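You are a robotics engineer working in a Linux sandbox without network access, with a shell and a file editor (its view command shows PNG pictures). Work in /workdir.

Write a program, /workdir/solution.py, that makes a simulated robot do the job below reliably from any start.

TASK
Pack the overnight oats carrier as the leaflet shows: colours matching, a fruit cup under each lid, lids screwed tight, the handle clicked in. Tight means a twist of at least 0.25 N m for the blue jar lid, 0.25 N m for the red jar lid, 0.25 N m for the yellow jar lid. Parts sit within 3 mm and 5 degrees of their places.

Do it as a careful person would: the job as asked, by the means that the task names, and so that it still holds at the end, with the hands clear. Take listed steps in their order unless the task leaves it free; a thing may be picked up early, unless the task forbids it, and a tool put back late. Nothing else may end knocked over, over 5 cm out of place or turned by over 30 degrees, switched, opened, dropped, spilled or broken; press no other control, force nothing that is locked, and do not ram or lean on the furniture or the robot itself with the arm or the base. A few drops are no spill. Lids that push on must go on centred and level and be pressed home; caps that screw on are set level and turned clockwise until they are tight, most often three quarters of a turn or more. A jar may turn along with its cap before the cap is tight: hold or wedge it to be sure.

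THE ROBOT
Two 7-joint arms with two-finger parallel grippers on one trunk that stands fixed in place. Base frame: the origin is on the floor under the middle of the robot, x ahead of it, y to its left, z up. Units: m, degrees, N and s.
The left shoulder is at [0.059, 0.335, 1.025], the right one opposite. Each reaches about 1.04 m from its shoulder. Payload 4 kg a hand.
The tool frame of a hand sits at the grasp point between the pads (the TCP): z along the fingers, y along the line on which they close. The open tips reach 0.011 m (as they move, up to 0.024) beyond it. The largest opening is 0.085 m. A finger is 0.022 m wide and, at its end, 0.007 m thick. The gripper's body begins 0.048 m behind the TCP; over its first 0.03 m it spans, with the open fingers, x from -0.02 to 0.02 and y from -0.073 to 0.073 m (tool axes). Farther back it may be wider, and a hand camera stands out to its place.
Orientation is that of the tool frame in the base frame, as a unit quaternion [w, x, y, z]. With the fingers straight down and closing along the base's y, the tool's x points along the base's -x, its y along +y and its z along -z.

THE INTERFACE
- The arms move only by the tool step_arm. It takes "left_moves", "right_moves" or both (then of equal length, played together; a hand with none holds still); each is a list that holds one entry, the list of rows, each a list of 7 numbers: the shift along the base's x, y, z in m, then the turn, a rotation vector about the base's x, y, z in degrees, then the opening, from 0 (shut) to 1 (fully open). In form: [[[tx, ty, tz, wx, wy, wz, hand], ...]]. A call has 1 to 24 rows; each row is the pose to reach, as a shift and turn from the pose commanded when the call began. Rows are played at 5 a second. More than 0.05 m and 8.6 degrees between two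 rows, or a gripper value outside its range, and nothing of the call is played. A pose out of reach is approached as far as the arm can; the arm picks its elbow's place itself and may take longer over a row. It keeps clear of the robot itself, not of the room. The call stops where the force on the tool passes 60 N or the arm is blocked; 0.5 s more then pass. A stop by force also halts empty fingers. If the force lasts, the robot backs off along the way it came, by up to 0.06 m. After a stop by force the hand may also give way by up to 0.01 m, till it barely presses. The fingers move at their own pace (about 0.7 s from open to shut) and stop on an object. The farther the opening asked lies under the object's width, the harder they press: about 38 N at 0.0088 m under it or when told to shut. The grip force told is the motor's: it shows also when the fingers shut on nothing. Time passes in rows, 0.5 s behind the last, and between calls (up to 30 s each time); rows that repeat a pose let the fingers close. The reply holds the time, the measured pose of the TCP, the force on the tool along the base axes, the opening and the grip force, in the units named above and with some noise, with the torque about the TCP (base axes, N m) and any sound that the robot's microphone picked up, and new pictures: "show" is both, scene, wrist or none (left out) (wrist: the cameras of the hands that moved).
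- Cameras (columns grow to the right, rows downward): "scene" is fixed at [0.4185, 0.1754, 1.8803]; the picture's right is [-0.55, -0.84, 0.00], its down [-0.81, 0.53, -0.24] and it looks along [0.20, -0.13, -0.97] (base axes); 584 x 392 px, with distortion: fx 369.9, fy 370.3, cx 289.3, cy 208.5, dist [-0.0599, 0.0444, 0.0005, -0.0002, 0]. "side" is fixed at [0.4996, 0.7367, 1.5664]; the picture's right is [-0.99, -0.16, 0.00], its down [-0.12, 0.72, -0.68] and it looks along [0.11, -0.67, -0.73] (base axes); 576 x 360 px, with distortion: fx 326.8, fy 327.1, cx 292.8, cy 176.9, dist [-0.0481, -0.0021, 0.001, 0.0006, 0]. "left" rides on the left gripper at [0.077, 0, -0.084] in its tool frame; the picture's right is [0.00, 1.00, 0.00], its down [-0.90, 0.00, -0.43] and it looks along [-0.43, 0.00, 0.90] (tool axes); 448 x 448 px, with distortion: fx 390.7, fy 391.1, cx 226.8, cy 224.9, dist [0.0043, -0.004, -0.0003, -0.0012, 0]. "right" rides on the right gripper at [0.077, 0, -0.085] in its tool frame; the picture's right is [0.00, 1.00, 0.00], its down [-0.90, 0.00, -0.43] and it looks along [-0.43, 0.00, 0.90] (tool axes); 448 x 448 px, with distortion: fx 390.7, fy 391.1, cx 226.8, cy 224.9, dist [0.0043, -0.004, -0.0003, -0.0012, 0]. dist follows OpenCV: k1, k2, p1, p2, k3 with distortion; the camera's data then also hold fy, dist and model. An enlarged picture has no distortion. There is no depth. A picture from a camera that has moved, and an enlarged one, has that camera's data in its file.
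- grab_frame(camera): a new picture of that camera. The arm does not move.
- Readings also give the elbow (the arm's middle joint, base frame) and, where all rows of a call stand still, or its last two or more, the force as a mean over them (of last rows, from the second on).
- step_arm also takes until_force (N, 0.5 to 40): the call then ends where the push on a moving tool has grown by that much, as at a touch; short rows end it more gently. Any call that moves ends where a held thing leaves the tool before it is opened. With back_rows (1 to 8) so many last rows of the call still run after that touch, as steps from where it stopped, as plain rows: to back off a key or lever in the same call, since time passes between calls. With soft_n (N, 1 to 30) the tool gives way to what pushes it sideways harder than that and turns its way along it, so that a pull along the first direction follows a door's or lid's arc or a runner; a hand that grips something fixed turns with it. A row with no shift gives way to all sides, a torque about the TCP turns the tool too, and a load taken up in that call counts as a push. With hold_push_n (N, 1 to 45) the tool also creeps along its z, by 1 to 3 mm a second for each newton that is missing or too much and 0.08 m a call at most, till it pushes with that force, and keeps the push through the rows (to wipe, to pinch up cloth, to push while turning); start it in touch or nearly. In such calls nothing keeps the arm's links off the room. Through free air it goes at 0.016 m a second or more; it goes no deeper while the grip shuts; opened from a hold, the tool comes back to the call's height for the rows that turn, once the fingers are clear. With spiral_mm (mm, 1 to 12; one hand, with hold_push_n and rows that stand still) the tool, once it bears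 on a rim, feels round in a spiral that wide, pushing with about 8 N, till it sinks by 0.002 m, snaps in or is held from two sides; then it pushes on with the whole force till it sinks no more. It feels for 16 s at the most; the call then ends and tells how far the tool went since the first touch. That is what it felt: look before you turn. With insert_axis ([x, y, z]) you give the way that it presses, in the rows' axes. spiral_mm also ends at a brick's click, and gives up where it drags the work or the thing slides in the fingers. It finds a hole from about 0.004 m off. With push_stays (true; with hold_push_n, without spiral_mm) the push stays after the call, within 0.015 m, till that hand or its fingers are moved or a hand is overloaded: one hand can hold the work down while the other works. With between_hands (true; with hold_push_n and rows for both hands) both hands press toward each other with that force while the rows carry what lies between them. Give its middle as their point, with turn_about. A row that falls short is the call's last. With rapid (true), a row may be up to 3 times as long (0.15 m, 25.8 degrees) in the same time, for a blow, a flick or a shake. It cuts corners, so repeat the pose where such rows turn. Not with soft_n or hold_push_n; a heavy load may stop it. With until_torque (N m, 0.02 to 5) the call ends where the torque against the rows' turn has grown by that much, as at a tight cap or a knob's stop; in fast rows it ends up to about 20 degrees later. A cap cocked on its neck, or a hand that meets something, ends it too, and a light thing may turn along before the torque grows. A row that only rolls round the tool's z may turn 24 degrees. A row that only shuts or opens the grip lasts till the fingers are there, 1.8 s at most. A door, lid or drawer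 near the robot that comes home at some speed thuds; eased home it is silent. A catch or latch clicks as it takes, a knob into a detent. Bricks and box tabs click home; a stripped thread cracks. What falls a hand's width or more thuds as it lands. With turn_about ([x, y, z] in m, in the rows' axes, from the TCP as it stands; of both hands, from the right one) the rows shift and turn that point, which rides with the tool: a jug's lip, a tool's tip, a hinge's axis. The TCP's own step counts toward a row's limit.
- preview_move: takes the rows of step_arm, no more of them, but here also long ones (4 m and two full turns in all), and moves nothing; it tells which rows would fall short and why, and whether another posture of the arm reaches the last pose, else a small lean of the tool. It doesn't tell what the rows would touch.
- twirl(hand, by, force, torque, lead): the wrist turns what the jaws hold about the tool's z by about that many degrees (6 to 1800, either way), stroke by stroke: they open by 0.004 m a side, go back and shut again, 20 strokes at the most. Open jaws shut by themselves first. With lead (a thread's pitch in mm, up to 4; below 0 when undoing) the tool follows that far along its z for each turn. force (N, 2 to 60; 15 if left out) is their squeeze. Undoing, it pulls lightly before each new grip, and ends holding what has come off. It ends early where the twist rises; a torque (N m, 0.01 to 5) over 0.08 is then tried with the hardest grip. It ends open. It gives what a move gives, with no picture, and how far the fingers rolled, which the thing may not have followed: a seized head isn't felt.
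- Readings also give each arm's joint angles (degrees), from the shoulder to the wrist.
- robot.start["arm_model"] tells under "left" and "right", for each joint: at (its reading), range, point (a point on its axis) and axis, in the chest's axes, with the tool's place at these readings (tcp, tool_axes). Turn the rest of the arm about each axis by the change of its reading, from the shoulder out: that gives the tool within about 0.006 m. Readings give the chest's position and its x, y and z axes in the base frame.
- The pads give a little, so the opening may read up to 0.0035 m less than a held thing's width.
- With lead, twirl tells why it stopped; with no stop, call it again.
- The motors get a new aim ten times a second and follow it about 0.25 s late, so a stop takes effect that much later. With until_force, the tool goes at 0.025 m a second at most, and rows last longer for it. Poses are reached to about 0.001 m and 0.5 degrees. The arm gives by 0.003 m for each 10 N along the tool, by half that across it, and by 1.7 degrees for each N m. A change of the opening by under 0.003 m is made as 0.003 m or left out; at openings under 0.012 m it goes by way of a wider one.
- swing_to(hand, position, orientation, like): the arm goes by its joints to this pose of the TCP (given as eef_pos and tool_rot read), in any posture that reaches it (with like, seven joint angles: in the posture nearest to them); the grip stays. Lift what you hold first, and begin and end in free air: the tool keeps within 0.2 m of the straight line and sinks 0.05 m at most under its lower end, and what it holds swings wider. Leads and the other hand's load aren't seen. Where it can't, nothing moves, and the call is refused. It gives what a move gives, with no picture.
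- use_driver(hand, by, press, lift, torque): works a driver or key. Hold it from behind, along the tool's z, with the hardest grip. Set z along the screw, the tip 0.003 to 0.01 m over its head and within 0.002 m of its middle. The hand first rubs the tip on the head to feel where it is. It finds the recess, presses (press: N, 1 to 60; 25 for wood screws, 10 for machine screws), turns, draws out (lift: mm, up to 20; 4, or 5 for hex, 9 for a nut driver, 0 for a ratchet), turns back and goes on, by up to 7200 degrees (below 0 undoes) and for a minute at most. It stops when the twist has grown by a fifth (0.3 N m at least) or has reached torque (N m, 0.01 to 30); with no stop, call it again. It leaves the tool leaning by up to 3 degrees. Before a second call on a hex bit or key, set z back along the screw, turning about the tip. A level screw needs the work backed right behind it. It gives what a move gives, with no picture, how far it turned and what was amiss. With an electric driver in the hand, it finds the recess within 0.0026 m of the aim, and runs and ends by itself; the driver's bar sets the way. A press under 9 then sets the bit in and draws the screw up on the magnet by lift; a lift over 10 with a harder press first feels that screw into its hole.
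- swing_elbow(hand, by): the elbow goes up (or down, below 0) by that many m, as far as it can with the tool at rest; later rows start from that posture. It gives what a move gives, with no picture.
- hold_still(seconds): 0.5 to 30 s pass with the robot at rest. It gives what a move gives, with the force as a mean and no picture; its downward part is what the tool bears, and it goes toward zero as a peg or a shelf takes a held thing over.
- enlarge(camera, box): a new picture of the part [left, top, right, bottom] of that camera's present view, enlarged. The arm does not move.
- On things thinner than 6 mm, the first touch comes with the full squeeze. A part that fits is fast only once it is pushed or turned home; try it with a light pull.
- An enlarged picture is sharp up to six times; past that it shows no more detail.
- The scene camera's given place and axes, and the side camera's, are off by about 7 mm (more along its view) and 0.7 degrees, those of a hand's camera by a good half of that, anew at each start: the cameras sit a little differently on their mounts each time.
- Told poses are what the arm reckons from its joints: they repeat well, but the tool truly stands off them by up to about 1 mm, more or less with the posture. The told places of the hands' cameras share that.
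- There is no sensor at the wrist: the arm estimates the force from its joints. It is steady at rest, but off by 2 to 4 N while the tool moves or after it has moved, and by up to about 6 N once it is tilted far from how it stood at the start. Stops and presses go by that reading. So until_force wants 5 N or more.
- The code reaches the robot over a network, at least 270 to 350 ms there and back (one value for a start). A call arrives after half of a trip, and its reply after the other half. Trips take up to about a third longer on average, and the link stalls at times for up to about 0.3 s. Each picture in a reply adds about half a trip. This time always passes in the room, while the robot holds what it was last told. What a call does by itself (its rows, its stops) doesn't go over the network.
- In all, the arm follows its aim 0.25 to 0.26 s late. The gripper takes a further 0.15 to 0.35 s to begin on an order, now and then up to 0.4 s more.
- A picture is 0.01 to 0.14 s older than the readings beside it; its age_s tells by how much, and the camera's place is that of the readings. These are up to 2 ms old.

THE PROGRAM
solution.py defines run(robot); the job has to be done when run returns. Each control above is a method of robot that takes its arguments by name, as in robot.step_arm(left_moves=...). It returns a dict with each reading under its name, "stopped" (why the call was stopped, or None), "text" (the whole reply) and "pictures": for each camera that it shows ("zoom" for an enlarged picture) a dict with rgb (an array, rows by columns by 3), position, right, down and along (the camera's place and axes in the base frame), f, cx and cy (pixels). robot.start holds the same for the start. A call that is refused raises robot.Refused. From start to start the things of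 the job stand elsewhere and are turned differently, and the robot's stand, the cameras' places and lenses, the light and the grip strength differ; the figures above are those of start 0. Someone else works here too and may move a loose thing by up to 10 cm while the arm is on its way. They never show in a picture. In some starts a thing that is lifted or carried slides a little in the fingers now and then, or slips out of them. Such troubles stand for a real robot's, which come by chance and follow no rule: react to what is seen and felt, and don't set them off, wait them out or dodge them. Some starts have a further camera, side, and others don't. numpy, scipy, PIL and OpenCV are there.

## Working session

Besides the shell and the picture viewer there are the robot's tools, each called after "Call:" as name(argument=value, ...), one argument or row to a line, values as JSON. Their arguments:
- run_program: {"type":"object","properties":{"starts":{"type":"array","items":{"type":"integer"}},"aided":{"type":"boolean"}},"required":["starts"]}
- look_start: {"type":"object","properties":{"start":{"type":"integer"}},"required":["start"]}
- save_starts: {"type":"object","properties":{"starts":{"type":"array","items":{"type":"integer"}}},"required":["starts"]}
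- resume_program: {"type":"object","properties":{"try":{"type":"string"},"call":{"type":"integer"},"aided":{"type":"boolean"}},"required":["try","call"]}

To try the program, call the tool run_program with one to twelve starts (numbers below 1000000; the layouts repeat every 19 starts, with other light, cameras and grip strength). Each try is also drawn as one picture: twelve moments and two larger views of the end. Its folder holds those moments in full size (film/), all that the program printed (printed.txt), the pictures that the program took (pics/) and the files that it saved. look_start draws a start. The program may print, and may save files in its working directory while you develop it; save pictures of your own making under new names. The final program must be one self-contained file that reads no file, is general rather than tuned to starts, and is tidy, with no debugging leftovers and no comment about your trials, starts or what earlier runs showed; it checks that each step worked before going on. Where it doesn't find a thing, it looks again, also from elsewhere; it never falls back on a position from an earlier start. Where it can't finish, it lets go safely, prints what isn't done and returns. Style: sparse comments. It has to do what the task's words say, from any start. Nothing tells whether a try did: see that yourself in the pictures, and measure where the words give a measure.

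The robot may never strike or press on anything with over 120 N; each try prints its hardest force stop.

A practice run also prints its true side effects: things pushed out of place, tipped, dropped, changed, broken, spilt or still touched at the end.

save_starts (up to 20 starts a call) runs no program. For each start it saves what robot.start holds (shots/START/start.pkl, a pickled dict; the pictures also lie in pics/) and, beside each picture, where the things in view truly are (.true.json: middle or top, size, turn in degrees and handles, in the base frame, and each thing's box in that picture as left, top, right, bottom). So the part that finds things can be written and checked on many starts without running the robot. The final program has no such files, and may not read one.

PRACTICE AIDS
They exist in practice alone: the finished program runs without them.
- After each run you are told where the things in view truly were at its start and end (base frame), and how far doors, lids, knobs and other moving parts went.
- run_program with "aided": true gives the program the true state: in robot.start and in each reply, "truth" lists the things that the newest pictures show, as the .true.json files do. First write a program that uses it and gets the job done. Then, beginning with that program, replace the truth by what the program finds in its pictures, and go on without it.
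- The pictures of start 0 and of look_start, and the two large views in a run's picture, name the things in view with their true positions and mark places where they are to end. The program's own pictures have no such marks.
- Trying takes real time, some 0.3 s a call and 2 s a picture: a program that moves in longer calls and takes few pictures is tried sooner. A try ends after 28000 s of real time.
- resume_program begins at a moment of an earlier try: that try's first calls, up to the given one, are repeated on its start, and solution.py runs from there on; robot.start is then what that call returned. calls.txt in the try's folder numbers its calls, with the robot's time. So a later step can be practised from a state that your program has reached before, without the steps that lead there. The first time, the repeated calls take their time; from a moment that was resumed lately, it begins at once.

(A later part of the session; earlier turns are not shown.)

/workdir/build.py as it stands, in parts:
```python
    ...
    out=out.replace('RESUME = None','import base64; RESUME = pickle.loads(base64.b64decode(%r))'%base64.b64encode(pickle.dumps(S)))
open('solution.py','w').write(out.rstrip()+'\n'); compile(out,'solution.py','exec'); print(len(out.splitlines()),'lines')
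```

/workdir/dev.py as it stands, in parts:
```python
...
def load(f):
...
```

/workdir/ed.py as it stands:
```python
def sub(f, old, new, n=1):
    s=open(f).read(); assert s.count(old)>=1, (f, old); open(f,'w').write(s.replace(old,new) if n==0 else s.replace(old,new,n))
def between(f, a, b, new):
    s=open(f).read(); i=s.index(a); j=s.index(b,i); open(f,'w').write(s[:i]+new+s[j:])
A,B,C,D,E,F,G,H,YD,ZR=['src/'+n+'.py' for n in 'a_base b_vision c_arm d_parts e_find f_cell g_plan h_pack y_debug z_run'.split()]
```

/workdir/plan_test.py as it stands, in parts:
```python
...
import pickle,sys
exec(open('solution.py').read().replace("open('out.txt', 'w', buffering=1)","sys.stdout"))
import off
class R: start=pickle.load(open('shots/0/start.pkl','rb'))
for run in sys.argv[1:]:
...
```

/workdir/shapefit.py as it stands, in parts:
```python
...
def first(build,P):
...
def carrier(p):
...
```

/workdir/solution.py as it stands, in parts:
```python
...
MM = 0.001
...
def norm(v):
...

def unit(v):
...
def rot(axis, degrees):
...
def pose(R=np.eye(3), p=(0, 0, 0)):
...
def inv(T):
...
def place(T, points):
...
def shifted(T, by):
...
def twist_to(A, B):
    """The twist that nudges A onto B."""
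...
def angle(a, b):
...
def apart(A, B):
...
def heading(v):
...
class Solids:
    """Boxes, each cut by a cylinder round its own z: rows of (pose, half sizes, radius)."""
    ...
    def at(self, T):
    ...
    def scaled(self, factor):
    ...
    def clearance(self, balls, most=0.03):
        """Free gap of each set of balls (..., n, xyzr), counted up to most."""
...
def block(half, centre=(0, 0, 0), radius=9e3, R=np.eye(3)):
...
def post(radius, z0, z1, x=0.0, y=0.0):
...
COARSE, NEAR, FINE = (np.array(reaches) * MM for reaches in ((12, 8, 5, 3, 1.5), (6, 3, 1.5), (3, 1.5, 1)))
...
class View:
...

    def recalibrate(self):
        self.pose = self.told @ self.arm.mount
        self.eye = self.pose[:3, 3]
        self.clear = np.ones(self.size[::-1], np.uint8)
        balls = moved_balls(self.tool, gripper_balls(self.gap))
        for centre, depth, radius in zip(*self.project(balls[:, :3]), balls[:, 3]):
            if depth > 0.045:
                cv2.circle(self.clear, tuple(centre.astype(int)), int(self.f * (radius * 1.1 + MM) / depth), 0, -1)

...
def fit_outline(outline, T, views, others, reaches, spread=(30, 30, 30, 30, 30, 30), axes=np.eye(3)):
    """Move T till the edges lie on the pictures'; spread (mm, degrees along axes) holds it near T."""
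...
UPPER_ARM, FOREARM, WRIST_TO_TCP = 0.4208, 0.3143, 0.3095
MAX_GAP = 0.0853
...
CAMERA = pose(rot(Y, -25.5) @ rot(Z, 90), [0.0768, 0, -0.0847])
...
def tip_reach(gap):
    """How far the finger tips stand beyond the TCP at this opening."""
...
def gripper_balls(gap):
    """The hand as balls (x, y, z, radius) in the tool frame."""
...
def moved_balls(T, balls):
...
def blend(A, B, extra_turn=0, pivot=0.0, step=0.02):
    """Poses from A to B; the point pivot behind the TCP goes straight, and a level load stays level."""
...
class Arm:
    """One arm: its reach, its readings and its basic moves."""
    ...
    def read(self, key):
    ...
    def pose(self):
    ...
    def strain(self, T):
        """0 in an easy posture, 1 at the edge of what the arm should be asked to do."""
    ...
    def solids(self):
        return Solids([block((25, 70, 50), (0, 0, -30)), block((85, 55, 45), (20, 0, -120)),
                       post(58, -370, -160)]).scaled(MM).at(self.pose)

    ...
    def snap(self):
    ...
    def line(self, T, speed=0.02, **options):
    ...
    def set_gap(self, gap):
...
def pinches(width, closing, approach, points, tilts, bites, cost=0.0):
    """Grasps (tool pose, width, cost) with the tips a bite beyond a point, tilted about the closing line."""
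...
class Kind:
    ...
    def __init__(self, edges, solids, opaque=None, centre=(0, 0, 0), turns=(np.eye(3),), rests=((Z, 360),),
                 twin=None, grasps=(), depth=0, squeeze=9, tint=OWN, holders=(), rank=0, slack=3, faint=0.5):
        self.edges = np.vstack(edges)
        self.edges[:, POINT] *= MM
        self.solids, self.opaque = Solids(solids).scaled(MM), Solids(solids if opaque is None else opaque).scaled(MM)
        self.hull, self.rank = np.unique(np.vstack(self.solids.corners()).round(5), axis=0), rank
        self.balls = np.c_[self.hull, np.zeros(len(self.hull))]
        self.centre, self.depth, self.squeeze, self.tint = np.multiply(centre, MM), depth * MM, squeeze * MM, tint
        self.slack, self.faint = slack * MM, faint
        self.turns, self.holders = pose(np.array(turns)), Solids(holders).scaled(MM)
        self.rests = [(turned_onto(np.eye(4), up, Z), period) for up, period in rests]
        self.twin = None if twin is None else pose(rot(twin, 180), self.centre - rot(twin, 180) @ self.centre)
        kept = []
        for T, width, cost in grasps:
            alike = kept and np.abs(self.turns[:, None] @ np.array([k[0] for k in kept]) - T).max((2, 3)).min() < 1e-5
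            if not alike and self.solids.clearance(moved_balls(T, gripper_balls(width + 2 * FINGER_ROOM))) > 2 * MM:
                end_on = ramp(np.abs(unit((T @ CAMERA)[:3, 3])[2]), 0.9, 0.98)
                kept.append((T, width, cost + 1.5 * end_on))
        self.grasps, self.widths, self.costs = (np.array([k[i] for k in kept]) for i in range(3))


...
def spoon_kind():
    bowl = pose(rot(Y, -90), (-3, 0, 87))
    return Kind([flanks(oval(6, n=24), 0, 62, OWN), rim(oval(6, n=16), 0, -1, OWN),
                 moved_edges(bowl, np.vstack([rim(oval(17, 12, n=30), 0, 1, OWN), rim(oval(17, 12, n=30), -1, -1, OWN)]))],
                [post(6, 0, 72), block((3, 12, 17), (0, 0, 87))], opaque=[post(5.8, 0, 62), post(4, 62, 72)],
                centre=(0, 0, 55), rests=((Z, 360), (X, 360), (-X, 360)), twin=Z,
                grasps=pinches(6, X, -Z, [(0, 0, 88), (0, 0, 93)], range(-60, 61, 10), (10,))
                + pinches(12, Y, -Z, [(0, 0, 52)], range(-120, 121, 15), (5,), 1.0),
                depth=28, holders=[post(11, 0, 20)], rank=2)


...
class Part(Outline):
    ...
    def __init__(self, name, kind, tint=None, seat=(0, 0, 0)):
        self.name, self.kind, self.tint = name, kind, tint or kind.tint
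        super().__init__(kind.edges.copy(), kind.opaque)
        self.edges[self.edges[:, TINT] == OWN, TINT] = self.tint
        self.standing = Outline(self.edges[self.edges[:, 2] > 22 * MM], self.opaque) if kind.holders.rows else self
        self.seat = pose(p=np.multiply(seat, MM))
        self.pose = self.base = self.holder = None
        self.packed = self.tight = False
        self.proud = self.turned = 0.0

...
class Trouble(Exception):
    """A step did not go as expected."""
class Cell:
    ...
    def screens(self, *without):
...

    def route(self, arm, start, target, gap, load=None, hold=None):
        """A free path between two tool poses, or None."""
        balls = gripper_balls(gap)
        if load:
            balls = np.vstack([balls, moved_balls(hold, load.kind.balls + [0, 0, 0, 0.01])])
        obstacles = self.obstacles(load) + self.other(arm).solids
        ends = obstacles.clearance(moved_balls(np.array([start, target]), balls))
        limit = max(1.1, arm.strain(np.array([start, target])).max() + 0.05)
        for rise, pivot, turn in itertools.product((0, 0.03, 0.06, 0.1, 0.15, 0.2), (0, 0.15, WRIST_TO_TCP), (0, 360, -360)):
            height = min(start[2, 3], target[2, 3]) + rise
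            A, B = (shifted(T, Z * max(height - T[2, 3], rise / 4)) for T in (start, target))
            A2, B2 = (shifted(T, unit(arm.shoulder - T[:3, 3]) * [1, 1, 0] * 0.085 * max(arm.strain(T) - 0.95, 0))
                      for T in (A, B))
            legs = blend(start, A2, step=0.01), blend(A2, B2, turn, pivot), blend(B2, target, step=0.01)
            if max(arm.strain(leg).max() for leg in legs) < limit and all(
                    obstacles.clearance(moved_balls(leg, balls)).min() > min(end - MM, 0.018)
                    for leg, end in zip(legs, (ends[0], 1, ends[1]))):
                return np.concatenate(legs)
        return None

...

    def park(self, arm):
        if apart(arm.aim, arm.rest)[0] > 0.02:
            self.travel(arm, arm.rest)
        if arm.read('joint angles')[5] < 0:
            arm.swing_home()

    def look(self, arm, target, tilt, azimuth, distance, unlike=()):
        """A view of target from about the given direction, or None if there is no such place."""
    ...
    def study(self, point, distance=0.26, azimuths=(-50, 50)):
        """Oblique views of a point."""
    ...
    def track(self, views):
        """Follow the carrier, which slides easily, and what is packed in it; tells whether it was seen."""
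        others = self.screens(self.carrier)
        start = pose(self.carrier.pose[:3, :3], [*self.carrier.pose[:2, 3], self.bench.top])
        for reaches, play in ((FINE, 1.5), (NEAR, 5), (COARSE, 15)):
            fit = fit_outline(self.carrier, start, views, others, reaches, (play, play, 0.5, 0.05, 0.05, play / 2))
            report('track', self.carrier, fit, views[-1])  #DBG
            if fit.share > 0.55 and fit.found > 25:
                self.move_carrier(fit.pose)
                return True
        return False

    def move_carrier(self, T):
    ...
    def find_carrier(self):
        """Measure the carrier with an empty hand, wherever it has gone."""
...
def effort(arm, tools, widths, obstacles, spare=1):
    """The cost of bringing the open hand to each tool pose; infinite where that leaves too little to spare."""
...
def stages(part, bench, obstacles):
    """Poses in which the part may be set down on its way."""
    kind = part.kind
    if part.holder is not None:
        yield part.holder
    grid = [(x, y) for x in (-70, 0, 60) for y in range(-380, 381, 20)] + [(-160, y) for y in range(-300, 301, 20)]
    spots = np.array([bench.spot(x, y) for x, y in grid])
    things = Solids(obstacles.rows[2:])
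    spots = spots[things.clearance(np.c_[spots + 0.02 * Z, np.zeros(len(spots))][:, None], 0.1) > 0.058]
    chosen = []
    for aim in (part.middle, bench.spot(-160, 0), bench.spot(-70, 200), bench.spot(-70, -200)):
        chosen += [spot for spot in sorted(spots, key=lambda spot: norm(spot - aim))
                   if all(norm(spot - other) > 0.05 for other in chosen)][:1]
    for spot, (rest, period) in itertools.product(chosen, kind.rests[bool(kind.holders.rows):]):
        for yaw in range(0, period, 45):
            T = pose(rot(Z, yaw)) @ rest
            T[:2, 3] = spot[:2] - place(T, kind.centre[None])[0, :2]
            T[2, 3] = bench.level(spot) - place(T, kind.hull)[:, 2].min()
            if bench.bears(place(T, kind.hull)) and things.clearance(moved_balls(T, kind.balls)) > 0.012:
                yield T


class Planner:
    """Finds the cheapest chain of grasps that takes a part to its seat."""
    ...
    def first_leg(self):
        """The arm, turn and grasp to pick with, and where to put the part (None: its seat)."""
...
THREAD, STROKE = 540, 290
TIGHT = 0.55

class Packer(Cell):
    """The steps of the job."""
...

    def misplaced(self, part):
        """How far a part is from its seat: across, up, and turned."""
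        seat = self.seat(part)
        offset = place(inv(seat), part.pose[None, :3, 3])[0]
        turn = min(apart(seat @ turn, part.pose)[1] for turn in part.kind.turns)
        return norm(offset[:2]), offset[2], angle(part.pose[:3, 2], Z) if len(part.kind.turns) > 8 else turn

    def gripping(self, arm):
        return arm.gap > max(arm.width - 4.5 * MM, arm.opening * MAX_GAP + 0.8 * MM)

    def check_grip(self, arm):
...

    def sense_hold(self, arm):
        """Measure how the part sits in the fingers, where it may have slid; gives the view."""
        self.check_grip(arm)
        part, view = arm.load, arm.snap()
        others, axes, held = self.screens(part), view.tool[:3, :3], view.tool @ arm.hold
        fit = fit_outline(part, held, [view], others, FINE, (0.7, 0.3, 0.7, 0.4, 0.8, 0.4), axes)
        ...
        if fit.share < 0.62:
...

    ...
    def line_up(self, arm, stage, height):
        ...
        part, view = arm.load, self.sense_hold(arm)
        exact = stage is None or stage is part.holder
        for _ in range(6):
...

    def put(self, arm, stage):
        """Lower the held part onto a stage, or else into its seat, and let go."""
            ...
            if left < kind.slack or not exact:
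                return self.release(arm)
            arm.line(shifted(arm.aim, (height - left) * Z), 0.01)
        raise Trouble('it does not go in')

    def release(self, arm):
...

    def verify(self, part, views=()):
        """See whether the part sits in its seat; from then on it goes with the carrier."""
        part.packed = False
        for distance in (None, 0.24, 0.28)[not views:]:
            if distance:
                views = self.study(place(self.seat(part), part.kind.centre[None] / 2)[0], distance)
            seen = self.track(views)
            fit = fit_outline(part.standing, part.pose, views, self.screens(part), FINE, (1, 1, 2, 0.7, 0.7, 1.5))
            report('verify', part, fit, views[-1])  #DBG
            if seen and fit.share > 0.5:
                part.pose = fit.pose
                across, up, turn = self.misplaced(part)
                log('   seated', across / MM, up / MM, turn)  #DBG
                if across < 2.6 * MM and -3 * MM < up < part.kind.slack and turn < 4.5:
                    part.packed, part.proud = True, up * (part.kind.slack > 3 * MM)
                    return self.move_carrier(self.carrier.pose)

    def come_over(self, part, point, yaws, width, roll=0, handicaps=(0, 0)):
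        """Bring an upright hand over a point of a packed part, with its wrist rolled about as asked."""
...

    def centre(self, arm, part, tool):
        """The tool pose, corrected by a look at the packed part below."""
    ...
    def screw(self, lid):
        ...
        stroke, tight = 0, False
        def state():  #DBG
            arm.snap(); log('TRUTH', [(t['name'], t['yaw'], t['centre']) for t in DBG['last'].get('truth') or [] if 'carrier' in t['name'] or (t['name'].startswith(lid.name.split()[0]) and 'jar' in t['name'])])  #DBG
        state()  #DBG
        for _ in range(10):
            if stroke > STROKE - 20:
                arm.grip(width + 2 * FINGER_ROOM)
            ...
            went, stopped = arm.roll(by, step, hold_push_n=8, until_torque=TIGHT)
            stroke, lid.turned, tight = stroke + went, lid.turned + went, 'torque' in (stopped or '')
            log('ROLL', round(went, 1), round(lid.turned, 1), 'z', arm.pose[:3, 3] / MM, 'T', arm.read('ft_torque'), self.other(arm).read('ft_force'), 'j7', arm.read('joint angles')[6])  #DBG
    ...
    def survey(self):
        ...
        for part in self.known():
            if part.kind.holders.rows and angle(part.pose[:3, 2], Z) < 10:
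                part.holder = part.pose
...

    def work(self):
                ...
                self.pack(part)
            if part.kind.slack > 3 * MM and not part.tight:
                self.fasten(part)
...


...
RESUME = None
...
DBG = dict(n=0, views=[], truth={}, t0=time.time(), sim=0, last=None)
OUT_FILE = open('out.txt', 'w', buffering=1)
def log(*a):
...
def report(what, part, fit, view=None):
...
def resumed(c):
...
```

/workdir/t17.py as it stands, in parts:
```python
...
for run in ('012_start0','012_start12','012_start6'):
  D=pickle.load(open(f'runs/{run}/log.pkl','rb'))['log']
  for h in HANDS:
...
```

View /workdir/v/a.png

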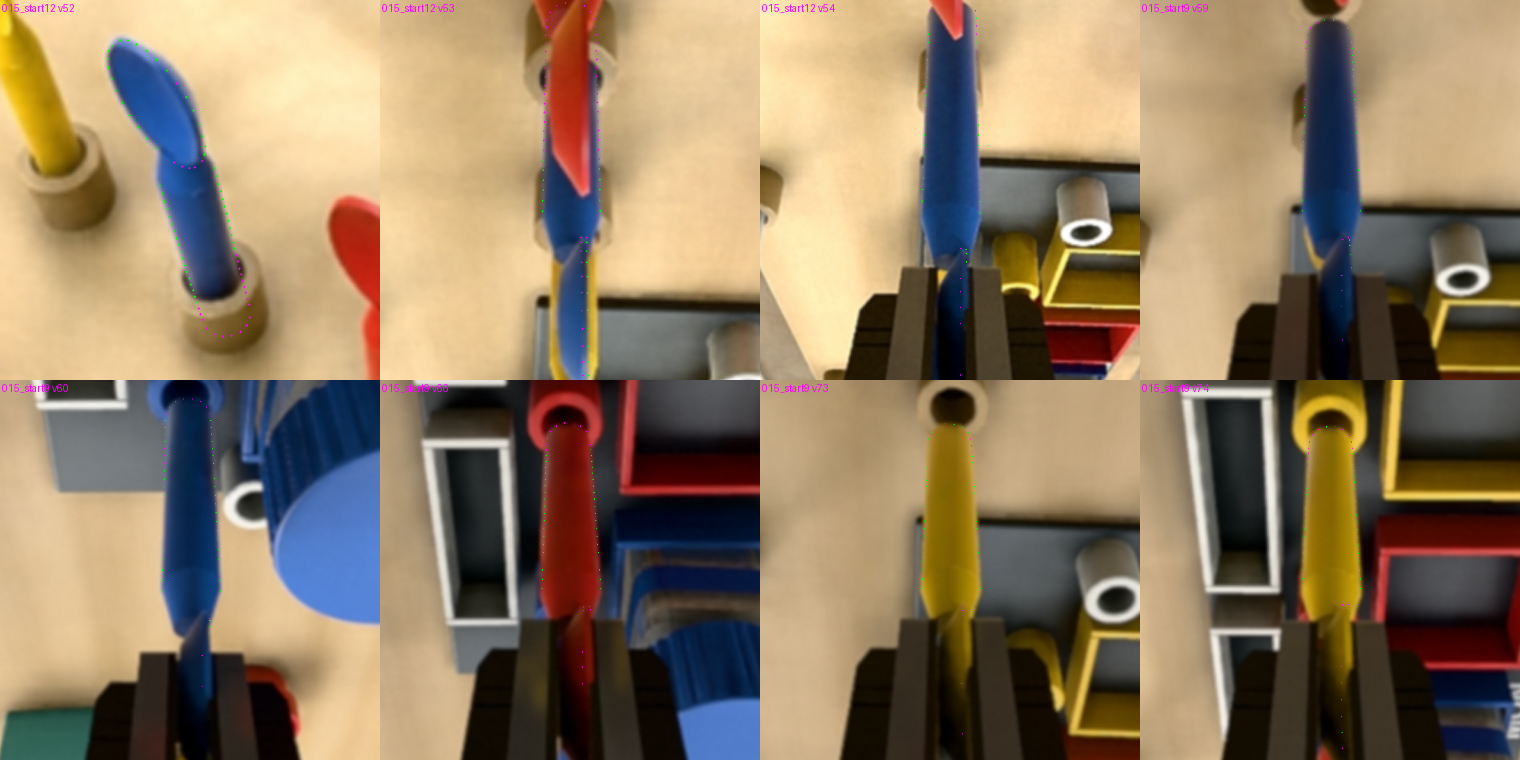

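```bash
cd /workdir && python3 - <<'EOF'
from ed import *
between(H,"    def sense_hold(self, arm):","    def put(self, arm, stage):",'''    def sense_hold(self, arm, views):
        """Measure how the part sits in the fingers, where it may have slid."""
        self.check_grip(arm)
        part, tool = arm.load, views[0].tool
        others, axes, held = self.screens(part), tool[:3, :3], tool @ arm.hold
        arm.firm = abs(arm.gap - arm.held_gap) < 2 * MM
        if len(views) > 1 or not part.kind.slender:
            reaches, spread = (NEAR, (4, 4, 3, 3, 3, 2)) if len(views) > 1 else (FINE, (0.7, 0.3, 0.7, 0.4, 0.8, 0.4))
            fit = fit_outline(part, held, views, others, reaches, spread, axes)
            for view in views: report('hold', part, fit, view)  #DBG
            if fit.share < 0.62:
                tips = tool @ pose(p=(0, 0, tip_reach(arm.gap) - 0.008))
                slides = (shifted(tips, axes @ [x * MM, 0, 0] - drop * MM * Z) @ pose(rot(Y, turn)) @ inv(tips) @ held
                          for x in (-4, 0, 4) for drop in range(-4, 32, 4) for turn in (0, -9, 9, -18, 18))
                slid = max((fit_outline(part, T, views, others, FINE, np.maximum(spread, (4, 0.5, 4, 1, 8, 1)), axes)
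                            for T in slides), key=lambda fit: fit.merit)
                report('slid', part, slid, views[0])  #DBG
                fit = slid if slid.share > max(fit.share + 0.12, 0.55) and slid.found > fit.found else fit
            log('   hold change', twist_to(arm.hold, inv(tool) @ fit.pose) * np.r_[[1000] * 3, [57.3] * 3], arm.gap / MM)  #DBG
            if fit.share > 0.36:
                arm.hold = inv(tool) @ fit.pose
            else:
                arm.firm = False
        part.pose = tool @ arm.hold

    def sense_seat(self, part, views):
        """Measure the carrier, and bring a view from the other hand into register with the first."""
        if self.track(views[:1]):
            for view in views[1:]:
                fit = fit_outline(self.carrier, self.carrier.pose, [view], self.screens(self.carrier), NEAR,
                                  (2, 2, 1, 0.15, 0.15, 0.3))
                report('register', self.carrier, fit, view)  #DBG
                if fit.share > 0.4:
                    view.move_to(self.carrier.pose @ inv(fit.pose) @ view.pose)
        elif not self.track(views[1:]):
            self.find_carrier()
            raise Trouble('the carrier had moved')
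        if part.base:
            jar = part.base
            fit = fit_outline(jar, jar.pose, views, self.screens(jar), FINE[1:], (0.4, 0.4, 0.1, 0.1, 0.1, 1.5))
            report('base', jar, fit, views[0])  #DBG
            if fit.share > 0.5:
                jar.pose = fit.pose

    def watch(self, arm):
        """A view of the held part from the other hand, across the line of sight of the first."""
        other, part = self.other(arm), arm.load
        size = np.ptp(part.kind.hull, axis=0).max()
        for tilt in (50, 38):
            view = self.look(other, part.pose[:3, 3], tilt, -30 * other.side, 0.16 + 0.65 * size)
            if view:
                return view
        raise Trouble('the other hand cannot see it')

    def line_up(self, arm, stage, height):
        """Hover with the held part over a stage or its seat; gives the tool pose that puts it there."""
        part, views = arm.load, [arm.snap()]
        exact = stage is None or stage is part.holder
        for step in range(7):
            self.sense_hold(arm, views)
            if exact and not arm.firm:
                raise Trouble('it has slid in the fingers')
            tools = (self.seat(part) if stage is None else stage) @ part.kind.turns @ inv(arm.hold)
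            costs = effort(arm, tools, arm.width, self.obstacles(part), spare=0)
            if np.isinf(costs.min()):
                raise Trouble('it is not held in a way that fits')
            shift, turn = np.array([apart(shifted(tool, height * Z), views[0].tool) for tool in tools]).T
            best = np.argmin(costs + np.minimum(turn / 4 + shift * 100, 3))
            log('   align', shift[best] / MM, turn[best])  #DBG
            if step and shift[best] < (1.5 if part.kind.slender else 2) * MM and turn[best] < 2:
                return tools[best]
            watched = exact and part.kind.slender
            hover = shifted(tools[best], (height + 0.035 * (watched and not step or not arm.firm)) * Z)
            if norm((hover - arm.aim)[:2, 3]) > 8 * MM or turn[best] > 6:
                self.travel(arm, shifted(hover, 0.012 * Z))
            if not arm.firm:
                return tools[best]
            arm.line(hover, 0.01)
            earlier, views = views, [arm.snap()]
            part.pose = views[0].tool @ arm.hold
            if watched:
                views.append(self.other(arm).snap() if len(earlier) > 1 else self.watch(arm))
            if stage is None:
                self.sense_seat(part, views)
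        raise Trouble('it could not be lined up')

''')
between(H,"    def verify(self","    def come_over(",'''    def verify(self, part, views=()):
        """See whether the part sits in its seat; from then on it goes with the carrier."""
        for distance in (None, 0.24, 0.28)[not views:]:
            if distance:
                views = self.study(place(self.seat(part), part.kind.centre[None] / 2)[0], distance)
            if self.track(views):
                fit = fit_outline(part.standing, part.pose, views, self.screens(part), FINE, (1, 1, 2, 0.7, 0.7, 1.5))
                report('verify', part, fit, views[-1])  #DBG
                across, up, turn = self.misplaced(part, fit.pose)
                log('   seated', across / MM, up / MM, turn)  #DBG
                if fit.share > 0.45 and across < 2.6 * MM and -3 * MM < up < part.kind.slack and turn < 4.5:
                    part.packed, part.proud = True, up * part.kind.fastens
                    return self.move_carrier(self.carrier.pose)
        part.packed = False

''')
between(H,"    def misplaced(self","    def gripping(",'''    def misplaced(self, part, T):
        """How far the part at pose T is from its seat: across, up, and turned."""
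        seat = self.seat(part)
        offset = place(inv(seat), T[None, :3, 3])[0]
        turn = min(apart(seat @ turn, T)[1] for turn in part.kind.turns)
        return norm(offset[:2]), offset[2], angle(T[:3, 2], Z) if len(part.kind.turns) > 8 else turn

''')
between(H,"        def state():  #DBG","        for _ in range(10):\n            if stroke",'''        def state():  #DBG
            if DBG['last'].get('truth') is not None: arm.snap(); log('TRUTH', [(t['name'], t['yaw'], t['centre']) for t in DBG['last'].get('truth') or [] if 'carrier' in t['name'] or (t['name'].startswith(lid.name.split()[0]) and 'jar' in t['name'])])  #DBG
        state()  #DBG
''')
between(H,"            stroke, lid.turned, tight =","        self.release(arm)\n        if grasp",'''            stroke, lid.turned = stroke + went, lid.turned + went
            slipping = lid.turned > THREAD + 20 and arm.read('ft_torque')[2] > TIGHT / 2
            tight = 'torque' in (stopped or '') or slipping
            log('ROLL', round(went, 1), round(lid.turned, 1), 'z', arm.pose[:3, 3] / MM, 'T', arm.read('ft_torque'), bool(stopped), 'j7', arm.read('joint angles')[6])  #DBG
            if stopped or tight:
                break
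        state()  #DBG
''')
sub(H,"TIGHT = 0.55","TIGHT = 0.65")
sub(H,"if part.kind.slack > 3 * MM and not part.tight","if part.kind.fastens and not part.tight")
sub(D,"self.slack, self.faint = slack * MM, faint","self.slack, self.faint = slack * MM, faint\n        self.fastens, self.slender = slack > 3, bool(holders)")
sub(D,"if kind.holders.rows else self","if kind.slender else self")
sub(H,"part.kind.holders.rows and","part.kind.slender and")
sub(G,"kind.rests[bool(kind.holders.rows):]","kind.rests[kind.slender:]")
sub(G,"        yield part.holder\n","        yield from part.holder @ pose(rot(Z, np.arange(0, 360, 360 if len(kind.holders.rows) > 1 else 45)))\n")
sub(H,"exact = stage is None or stage is part.holder","exact = self.is_socket(part, stage)",0)
sub(H,"    def gripping(self, arm):",'''    def is_socket(self, part, stage):
        """Whether the part has to be lined up with its seat or holder, not just laid down."""
        return stage is None or (part.kind.slender and angle(stage[:3, 2], Z) < 20)

    def gripping(self, arm):''')
sub(D,"opaque=[post(5.8, 0, 62), post(4, 62, 72)],","opaque=[post(5.8, 0, 62), post(4, 62, 72), block((2, 8, 12), (0, 0, 87))],")
sub(D,"+ pinches(12, Y, -Z, [(0, 0, 52)], range(-120, 121, 15), (5,), 1.0),","+ [grasp for roll in range(-30, 31, 15) for grasp in pinches(\n                    12, rot(Z, roll) @ Y, -Z, [(0, 0, 52)], range(-120, 121, 15), (3,), 1 + abs(roll) / 100)],")
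sub(B,'''    def recalibrate(self):
        self.pose = self.told @ self.arm.mount
        self.eye = self.pose[:3, 3]
''','''    def move_to(self, T):
        self.pose, self.eye = T, T[:3, 3]

    def recalibrate(self):
        self.move_to(self.told @ self.arm.mount)
''')
sub(C,'''        return Solids([block((25, 70, 50), (0, 0, -30)), block((85, 55, 45), (20, 0, -120)),
                       post(58, -370, -160)]).scaled(MM).at(self.pose)''','''        hand = Solids([block((25, 70, 50), (0, 0, -30)), block((85, 55, 45), (20, 0, -120)),
                       post(58, -370, -160)]).scaled(MM).at(self.pose)
        return hand + hand.at(pose(p=-0.08 * Z)) if self.load else hand''')
between(F,"    def route(self","    def park(self",'''    def route(self, arm, start, target, gap, margin=0.018):
        """A free path between two tool poses, or None."""
        balls = gripper_balls(gap)
        if arm.load:
            balls = np.vstack([balls, moved_balls(arm.hold, arm.load.kind.balls + [0, 0, 0, margin / 2])])
        obstacles = self.obstacles(arm.load) + self.other(arm).solids
        ends = obstacles.clearance(moved_balls(np.array([start, target]), balls))
        limit = max(1.1, arm.strain(np.array([start, target])).max() + 0.05)
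        for rise, pivot, turn in itertools.product((0, 0.03, 0.06, 0.1, 0.15, 0.2), (0, 0.15, WRIST_TO_TCP), (0, 360, -360)):
            height = min(start[2, 3], target[2, 3]) + rise
            A, B = (shifted(T, Z * max(height - T[2, 3], rise / 4)) for T in (start, target))
            A2, B2 = (shifted(T, unit(arm.shoulder - T[:3, 3]) * [1, 1, 0] * 0.085 * max(arm.strain(T) - 0.95, 0))
                      for T in (A, B))
            legs = blend(start, A2, step=0.01), blend(A2, B2, turn, pivot), blend(B2, target, step=0.01)
            if max(arm.strain(leg).max() for leg in legs) < limit and all(
                    obstacles.clearance(moved_balls(leg, balls)).min() > min(end - MM, margin)
                    for leg, end in zip(legs, (ends[0], 1, ends[1]))):
                return np.concatenate(legs)
        return None

    def travel(self, arm, target):
        gap = arm.gap if arm.load else max(arm.gap, arm.opening * MAX_GAP)
        for margin, stops in itertools.product((0.018, 0.005), ([arm.aim, target], [arm.aim, arm.rest, target])):
            paths = [self.route(arm, A, B, gap, margin) for A, B in zip(stops, stops[1:])]
            if all(path is not None for path in paths):
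                stopped = arm.follow(np.concatenate(paths), 0.03 if arm.load else 0.04)
                if stopped:
                    raise Trouble(f'the {arm.name} arm was stopped: {stopped}')
                return
        raise Trouble('there is no free way')

''')
sub(F,'''        others = self.screens(self.carrier)
        start =''','''        others = self.screens(self.carrier)
        if not views:
            return False
        start =''')
EOF
python3 build.py; cat > sim0.py <<'EOF'
"offline kinematic mock: no pictures"
import pickle,sys
exec(open('solution.py').read().replace("open('out.txt', 'w', buffering=1)","sys.stdout"))
class R: start=pickle.load(open('shots/0/start.pkl','rb'))
def mock(run,key=None):
    global RESUME
    D=pickle.load(open(f'runs/{run}/log.pkl','rb')); ks=sorted(D['snaps']); RESUME=D['snaps'][ks[0] if key is None else key]
    c=Packer(R); resumed(c)
    for a in c.arms:
        a.aim=a.rest
    Arm.pose=property(lambda s:s.aim); Arm.gap=property(lambda s:s.opening*MAX_GAP)
    def follow(s,path,*a,**k): s.aim=path[-1]
    Arm.follow=follow
    class V:
        def __init__(s,a): s.tool=a.aim; s.eye=(a.aim@CAMERA)[:3,3]
    Arm.snap=lambda s:V(s); Arm.swing_home=lambda s:None
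    return c
EOF
cat > /tmp/t3.py <<'EOF'
exec(open('sim0.py').read())
for run in sys.argv[1:]:
    c=mock(run)
    for p in c.parts[:11]: p.packed=True
    c.move_carrier(c.carrier.pose)
    for p in c.parts[11:]:
        for a in c.arms: a.aim=a.rest; a.load=None
        arm,t,g,st=Planner(c,p,0).first_leg(); k=p.kind
        arm.width=k.widths[g]; arm.set_gap(arm.width); arm.load=p; arm.hold=inv(k.grasps[g]); arm.aim=shifted(p.pose@k.turns[t]@k.grasps[g],.04*Z)
        tools=c.seat(p)@k.turns@inv(arm.hold); tool=tools[effort(arm,tools,arm.width,c.obstacles(p),0).argmin()]
        c.travel(arm,shifted(tool,.08*Z)); p.pose=arm.aim@arm.hold
        try:
            v=c.watch(arm); d=p.pose[:3,3]-v.eye; print('   watch tilt',angle(d,-Z).round(),'az',heading(d).round(),'tool',(v.tool[:3,3]*1000).round(),v.tool[:3,2], 'holder z',arm.aim[:3,2],'x',arm.aim[:3,0])
        except Trouble as e: print('   ',e)
        p.packed=True; c.move_carrier(c.carrier.pose)
EOF
python3 /tmp/t3.py 015_start12 015_start3 015_start9 2>&1 | cut -c1-170
```

```text
1685 lines
[45 0s 0] plan blue spoon right target 0 of 1 cost 1.86 pick 0.4 g 0.08 [  0.    -4.79 106.16] 20.0
   watch tilt 50.0 az -30.0 tool [614. 155. 907.] [ 0.48 -0.74 -0.47] holder z [-0.    0.34 -0.94] x [ 0.   -0.94 -0.34]
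[45 0s 1] plan red spoon right target 0 of 1 cost 1.48 pick 0.49 g 0.08 [  0.    -4.79 106.16] 20.0
   watch tilt 50.0 az -30.0 tool [618.  76. 911.] [ 0.43 -0.74 -0.52] holder z [-0.    0.34 -0.94] x [ 0.   -0.94 -0.34]
[45 0s 1] plan yellow spoon right target 0 of 1 cost 1.19 pick 0.37 g 0.08 [  0.    -4.79 106.16] 20.0
   watch tilt 50.0 az 10.0 tool [ 575. -100.  891.] [ 0.94  0.22 -0.25] holder z [-0.    0.34 -0.94] x [ 0.   -0.94 -0.34]
[45 0s 1] plan handle left target 0 of 1 cost 1.22 pick 0.74 g 0.22 [ -3.86   4.1  145.6 ] 27.99
   watch tilt 50.0 az 30.0 tool [496. -56. 976.] [ 0.85  0.   -0.52] holder z [ 0.32 -0.34 -0.88] x [ 0.12  0.94 -0.32]
Traceback (most recent call last):
  File "/tmp/t3.py", line 3, in <module>
    c=mock(run)
  File "<string>", line 8, in mock
  File "<string>", line 964, in __init__
  File "<string>", line 504, in __init__
  File "<string>", line 11, in <lambda>
AttributeError: 'Arm' object has no attribute 'aim'
```

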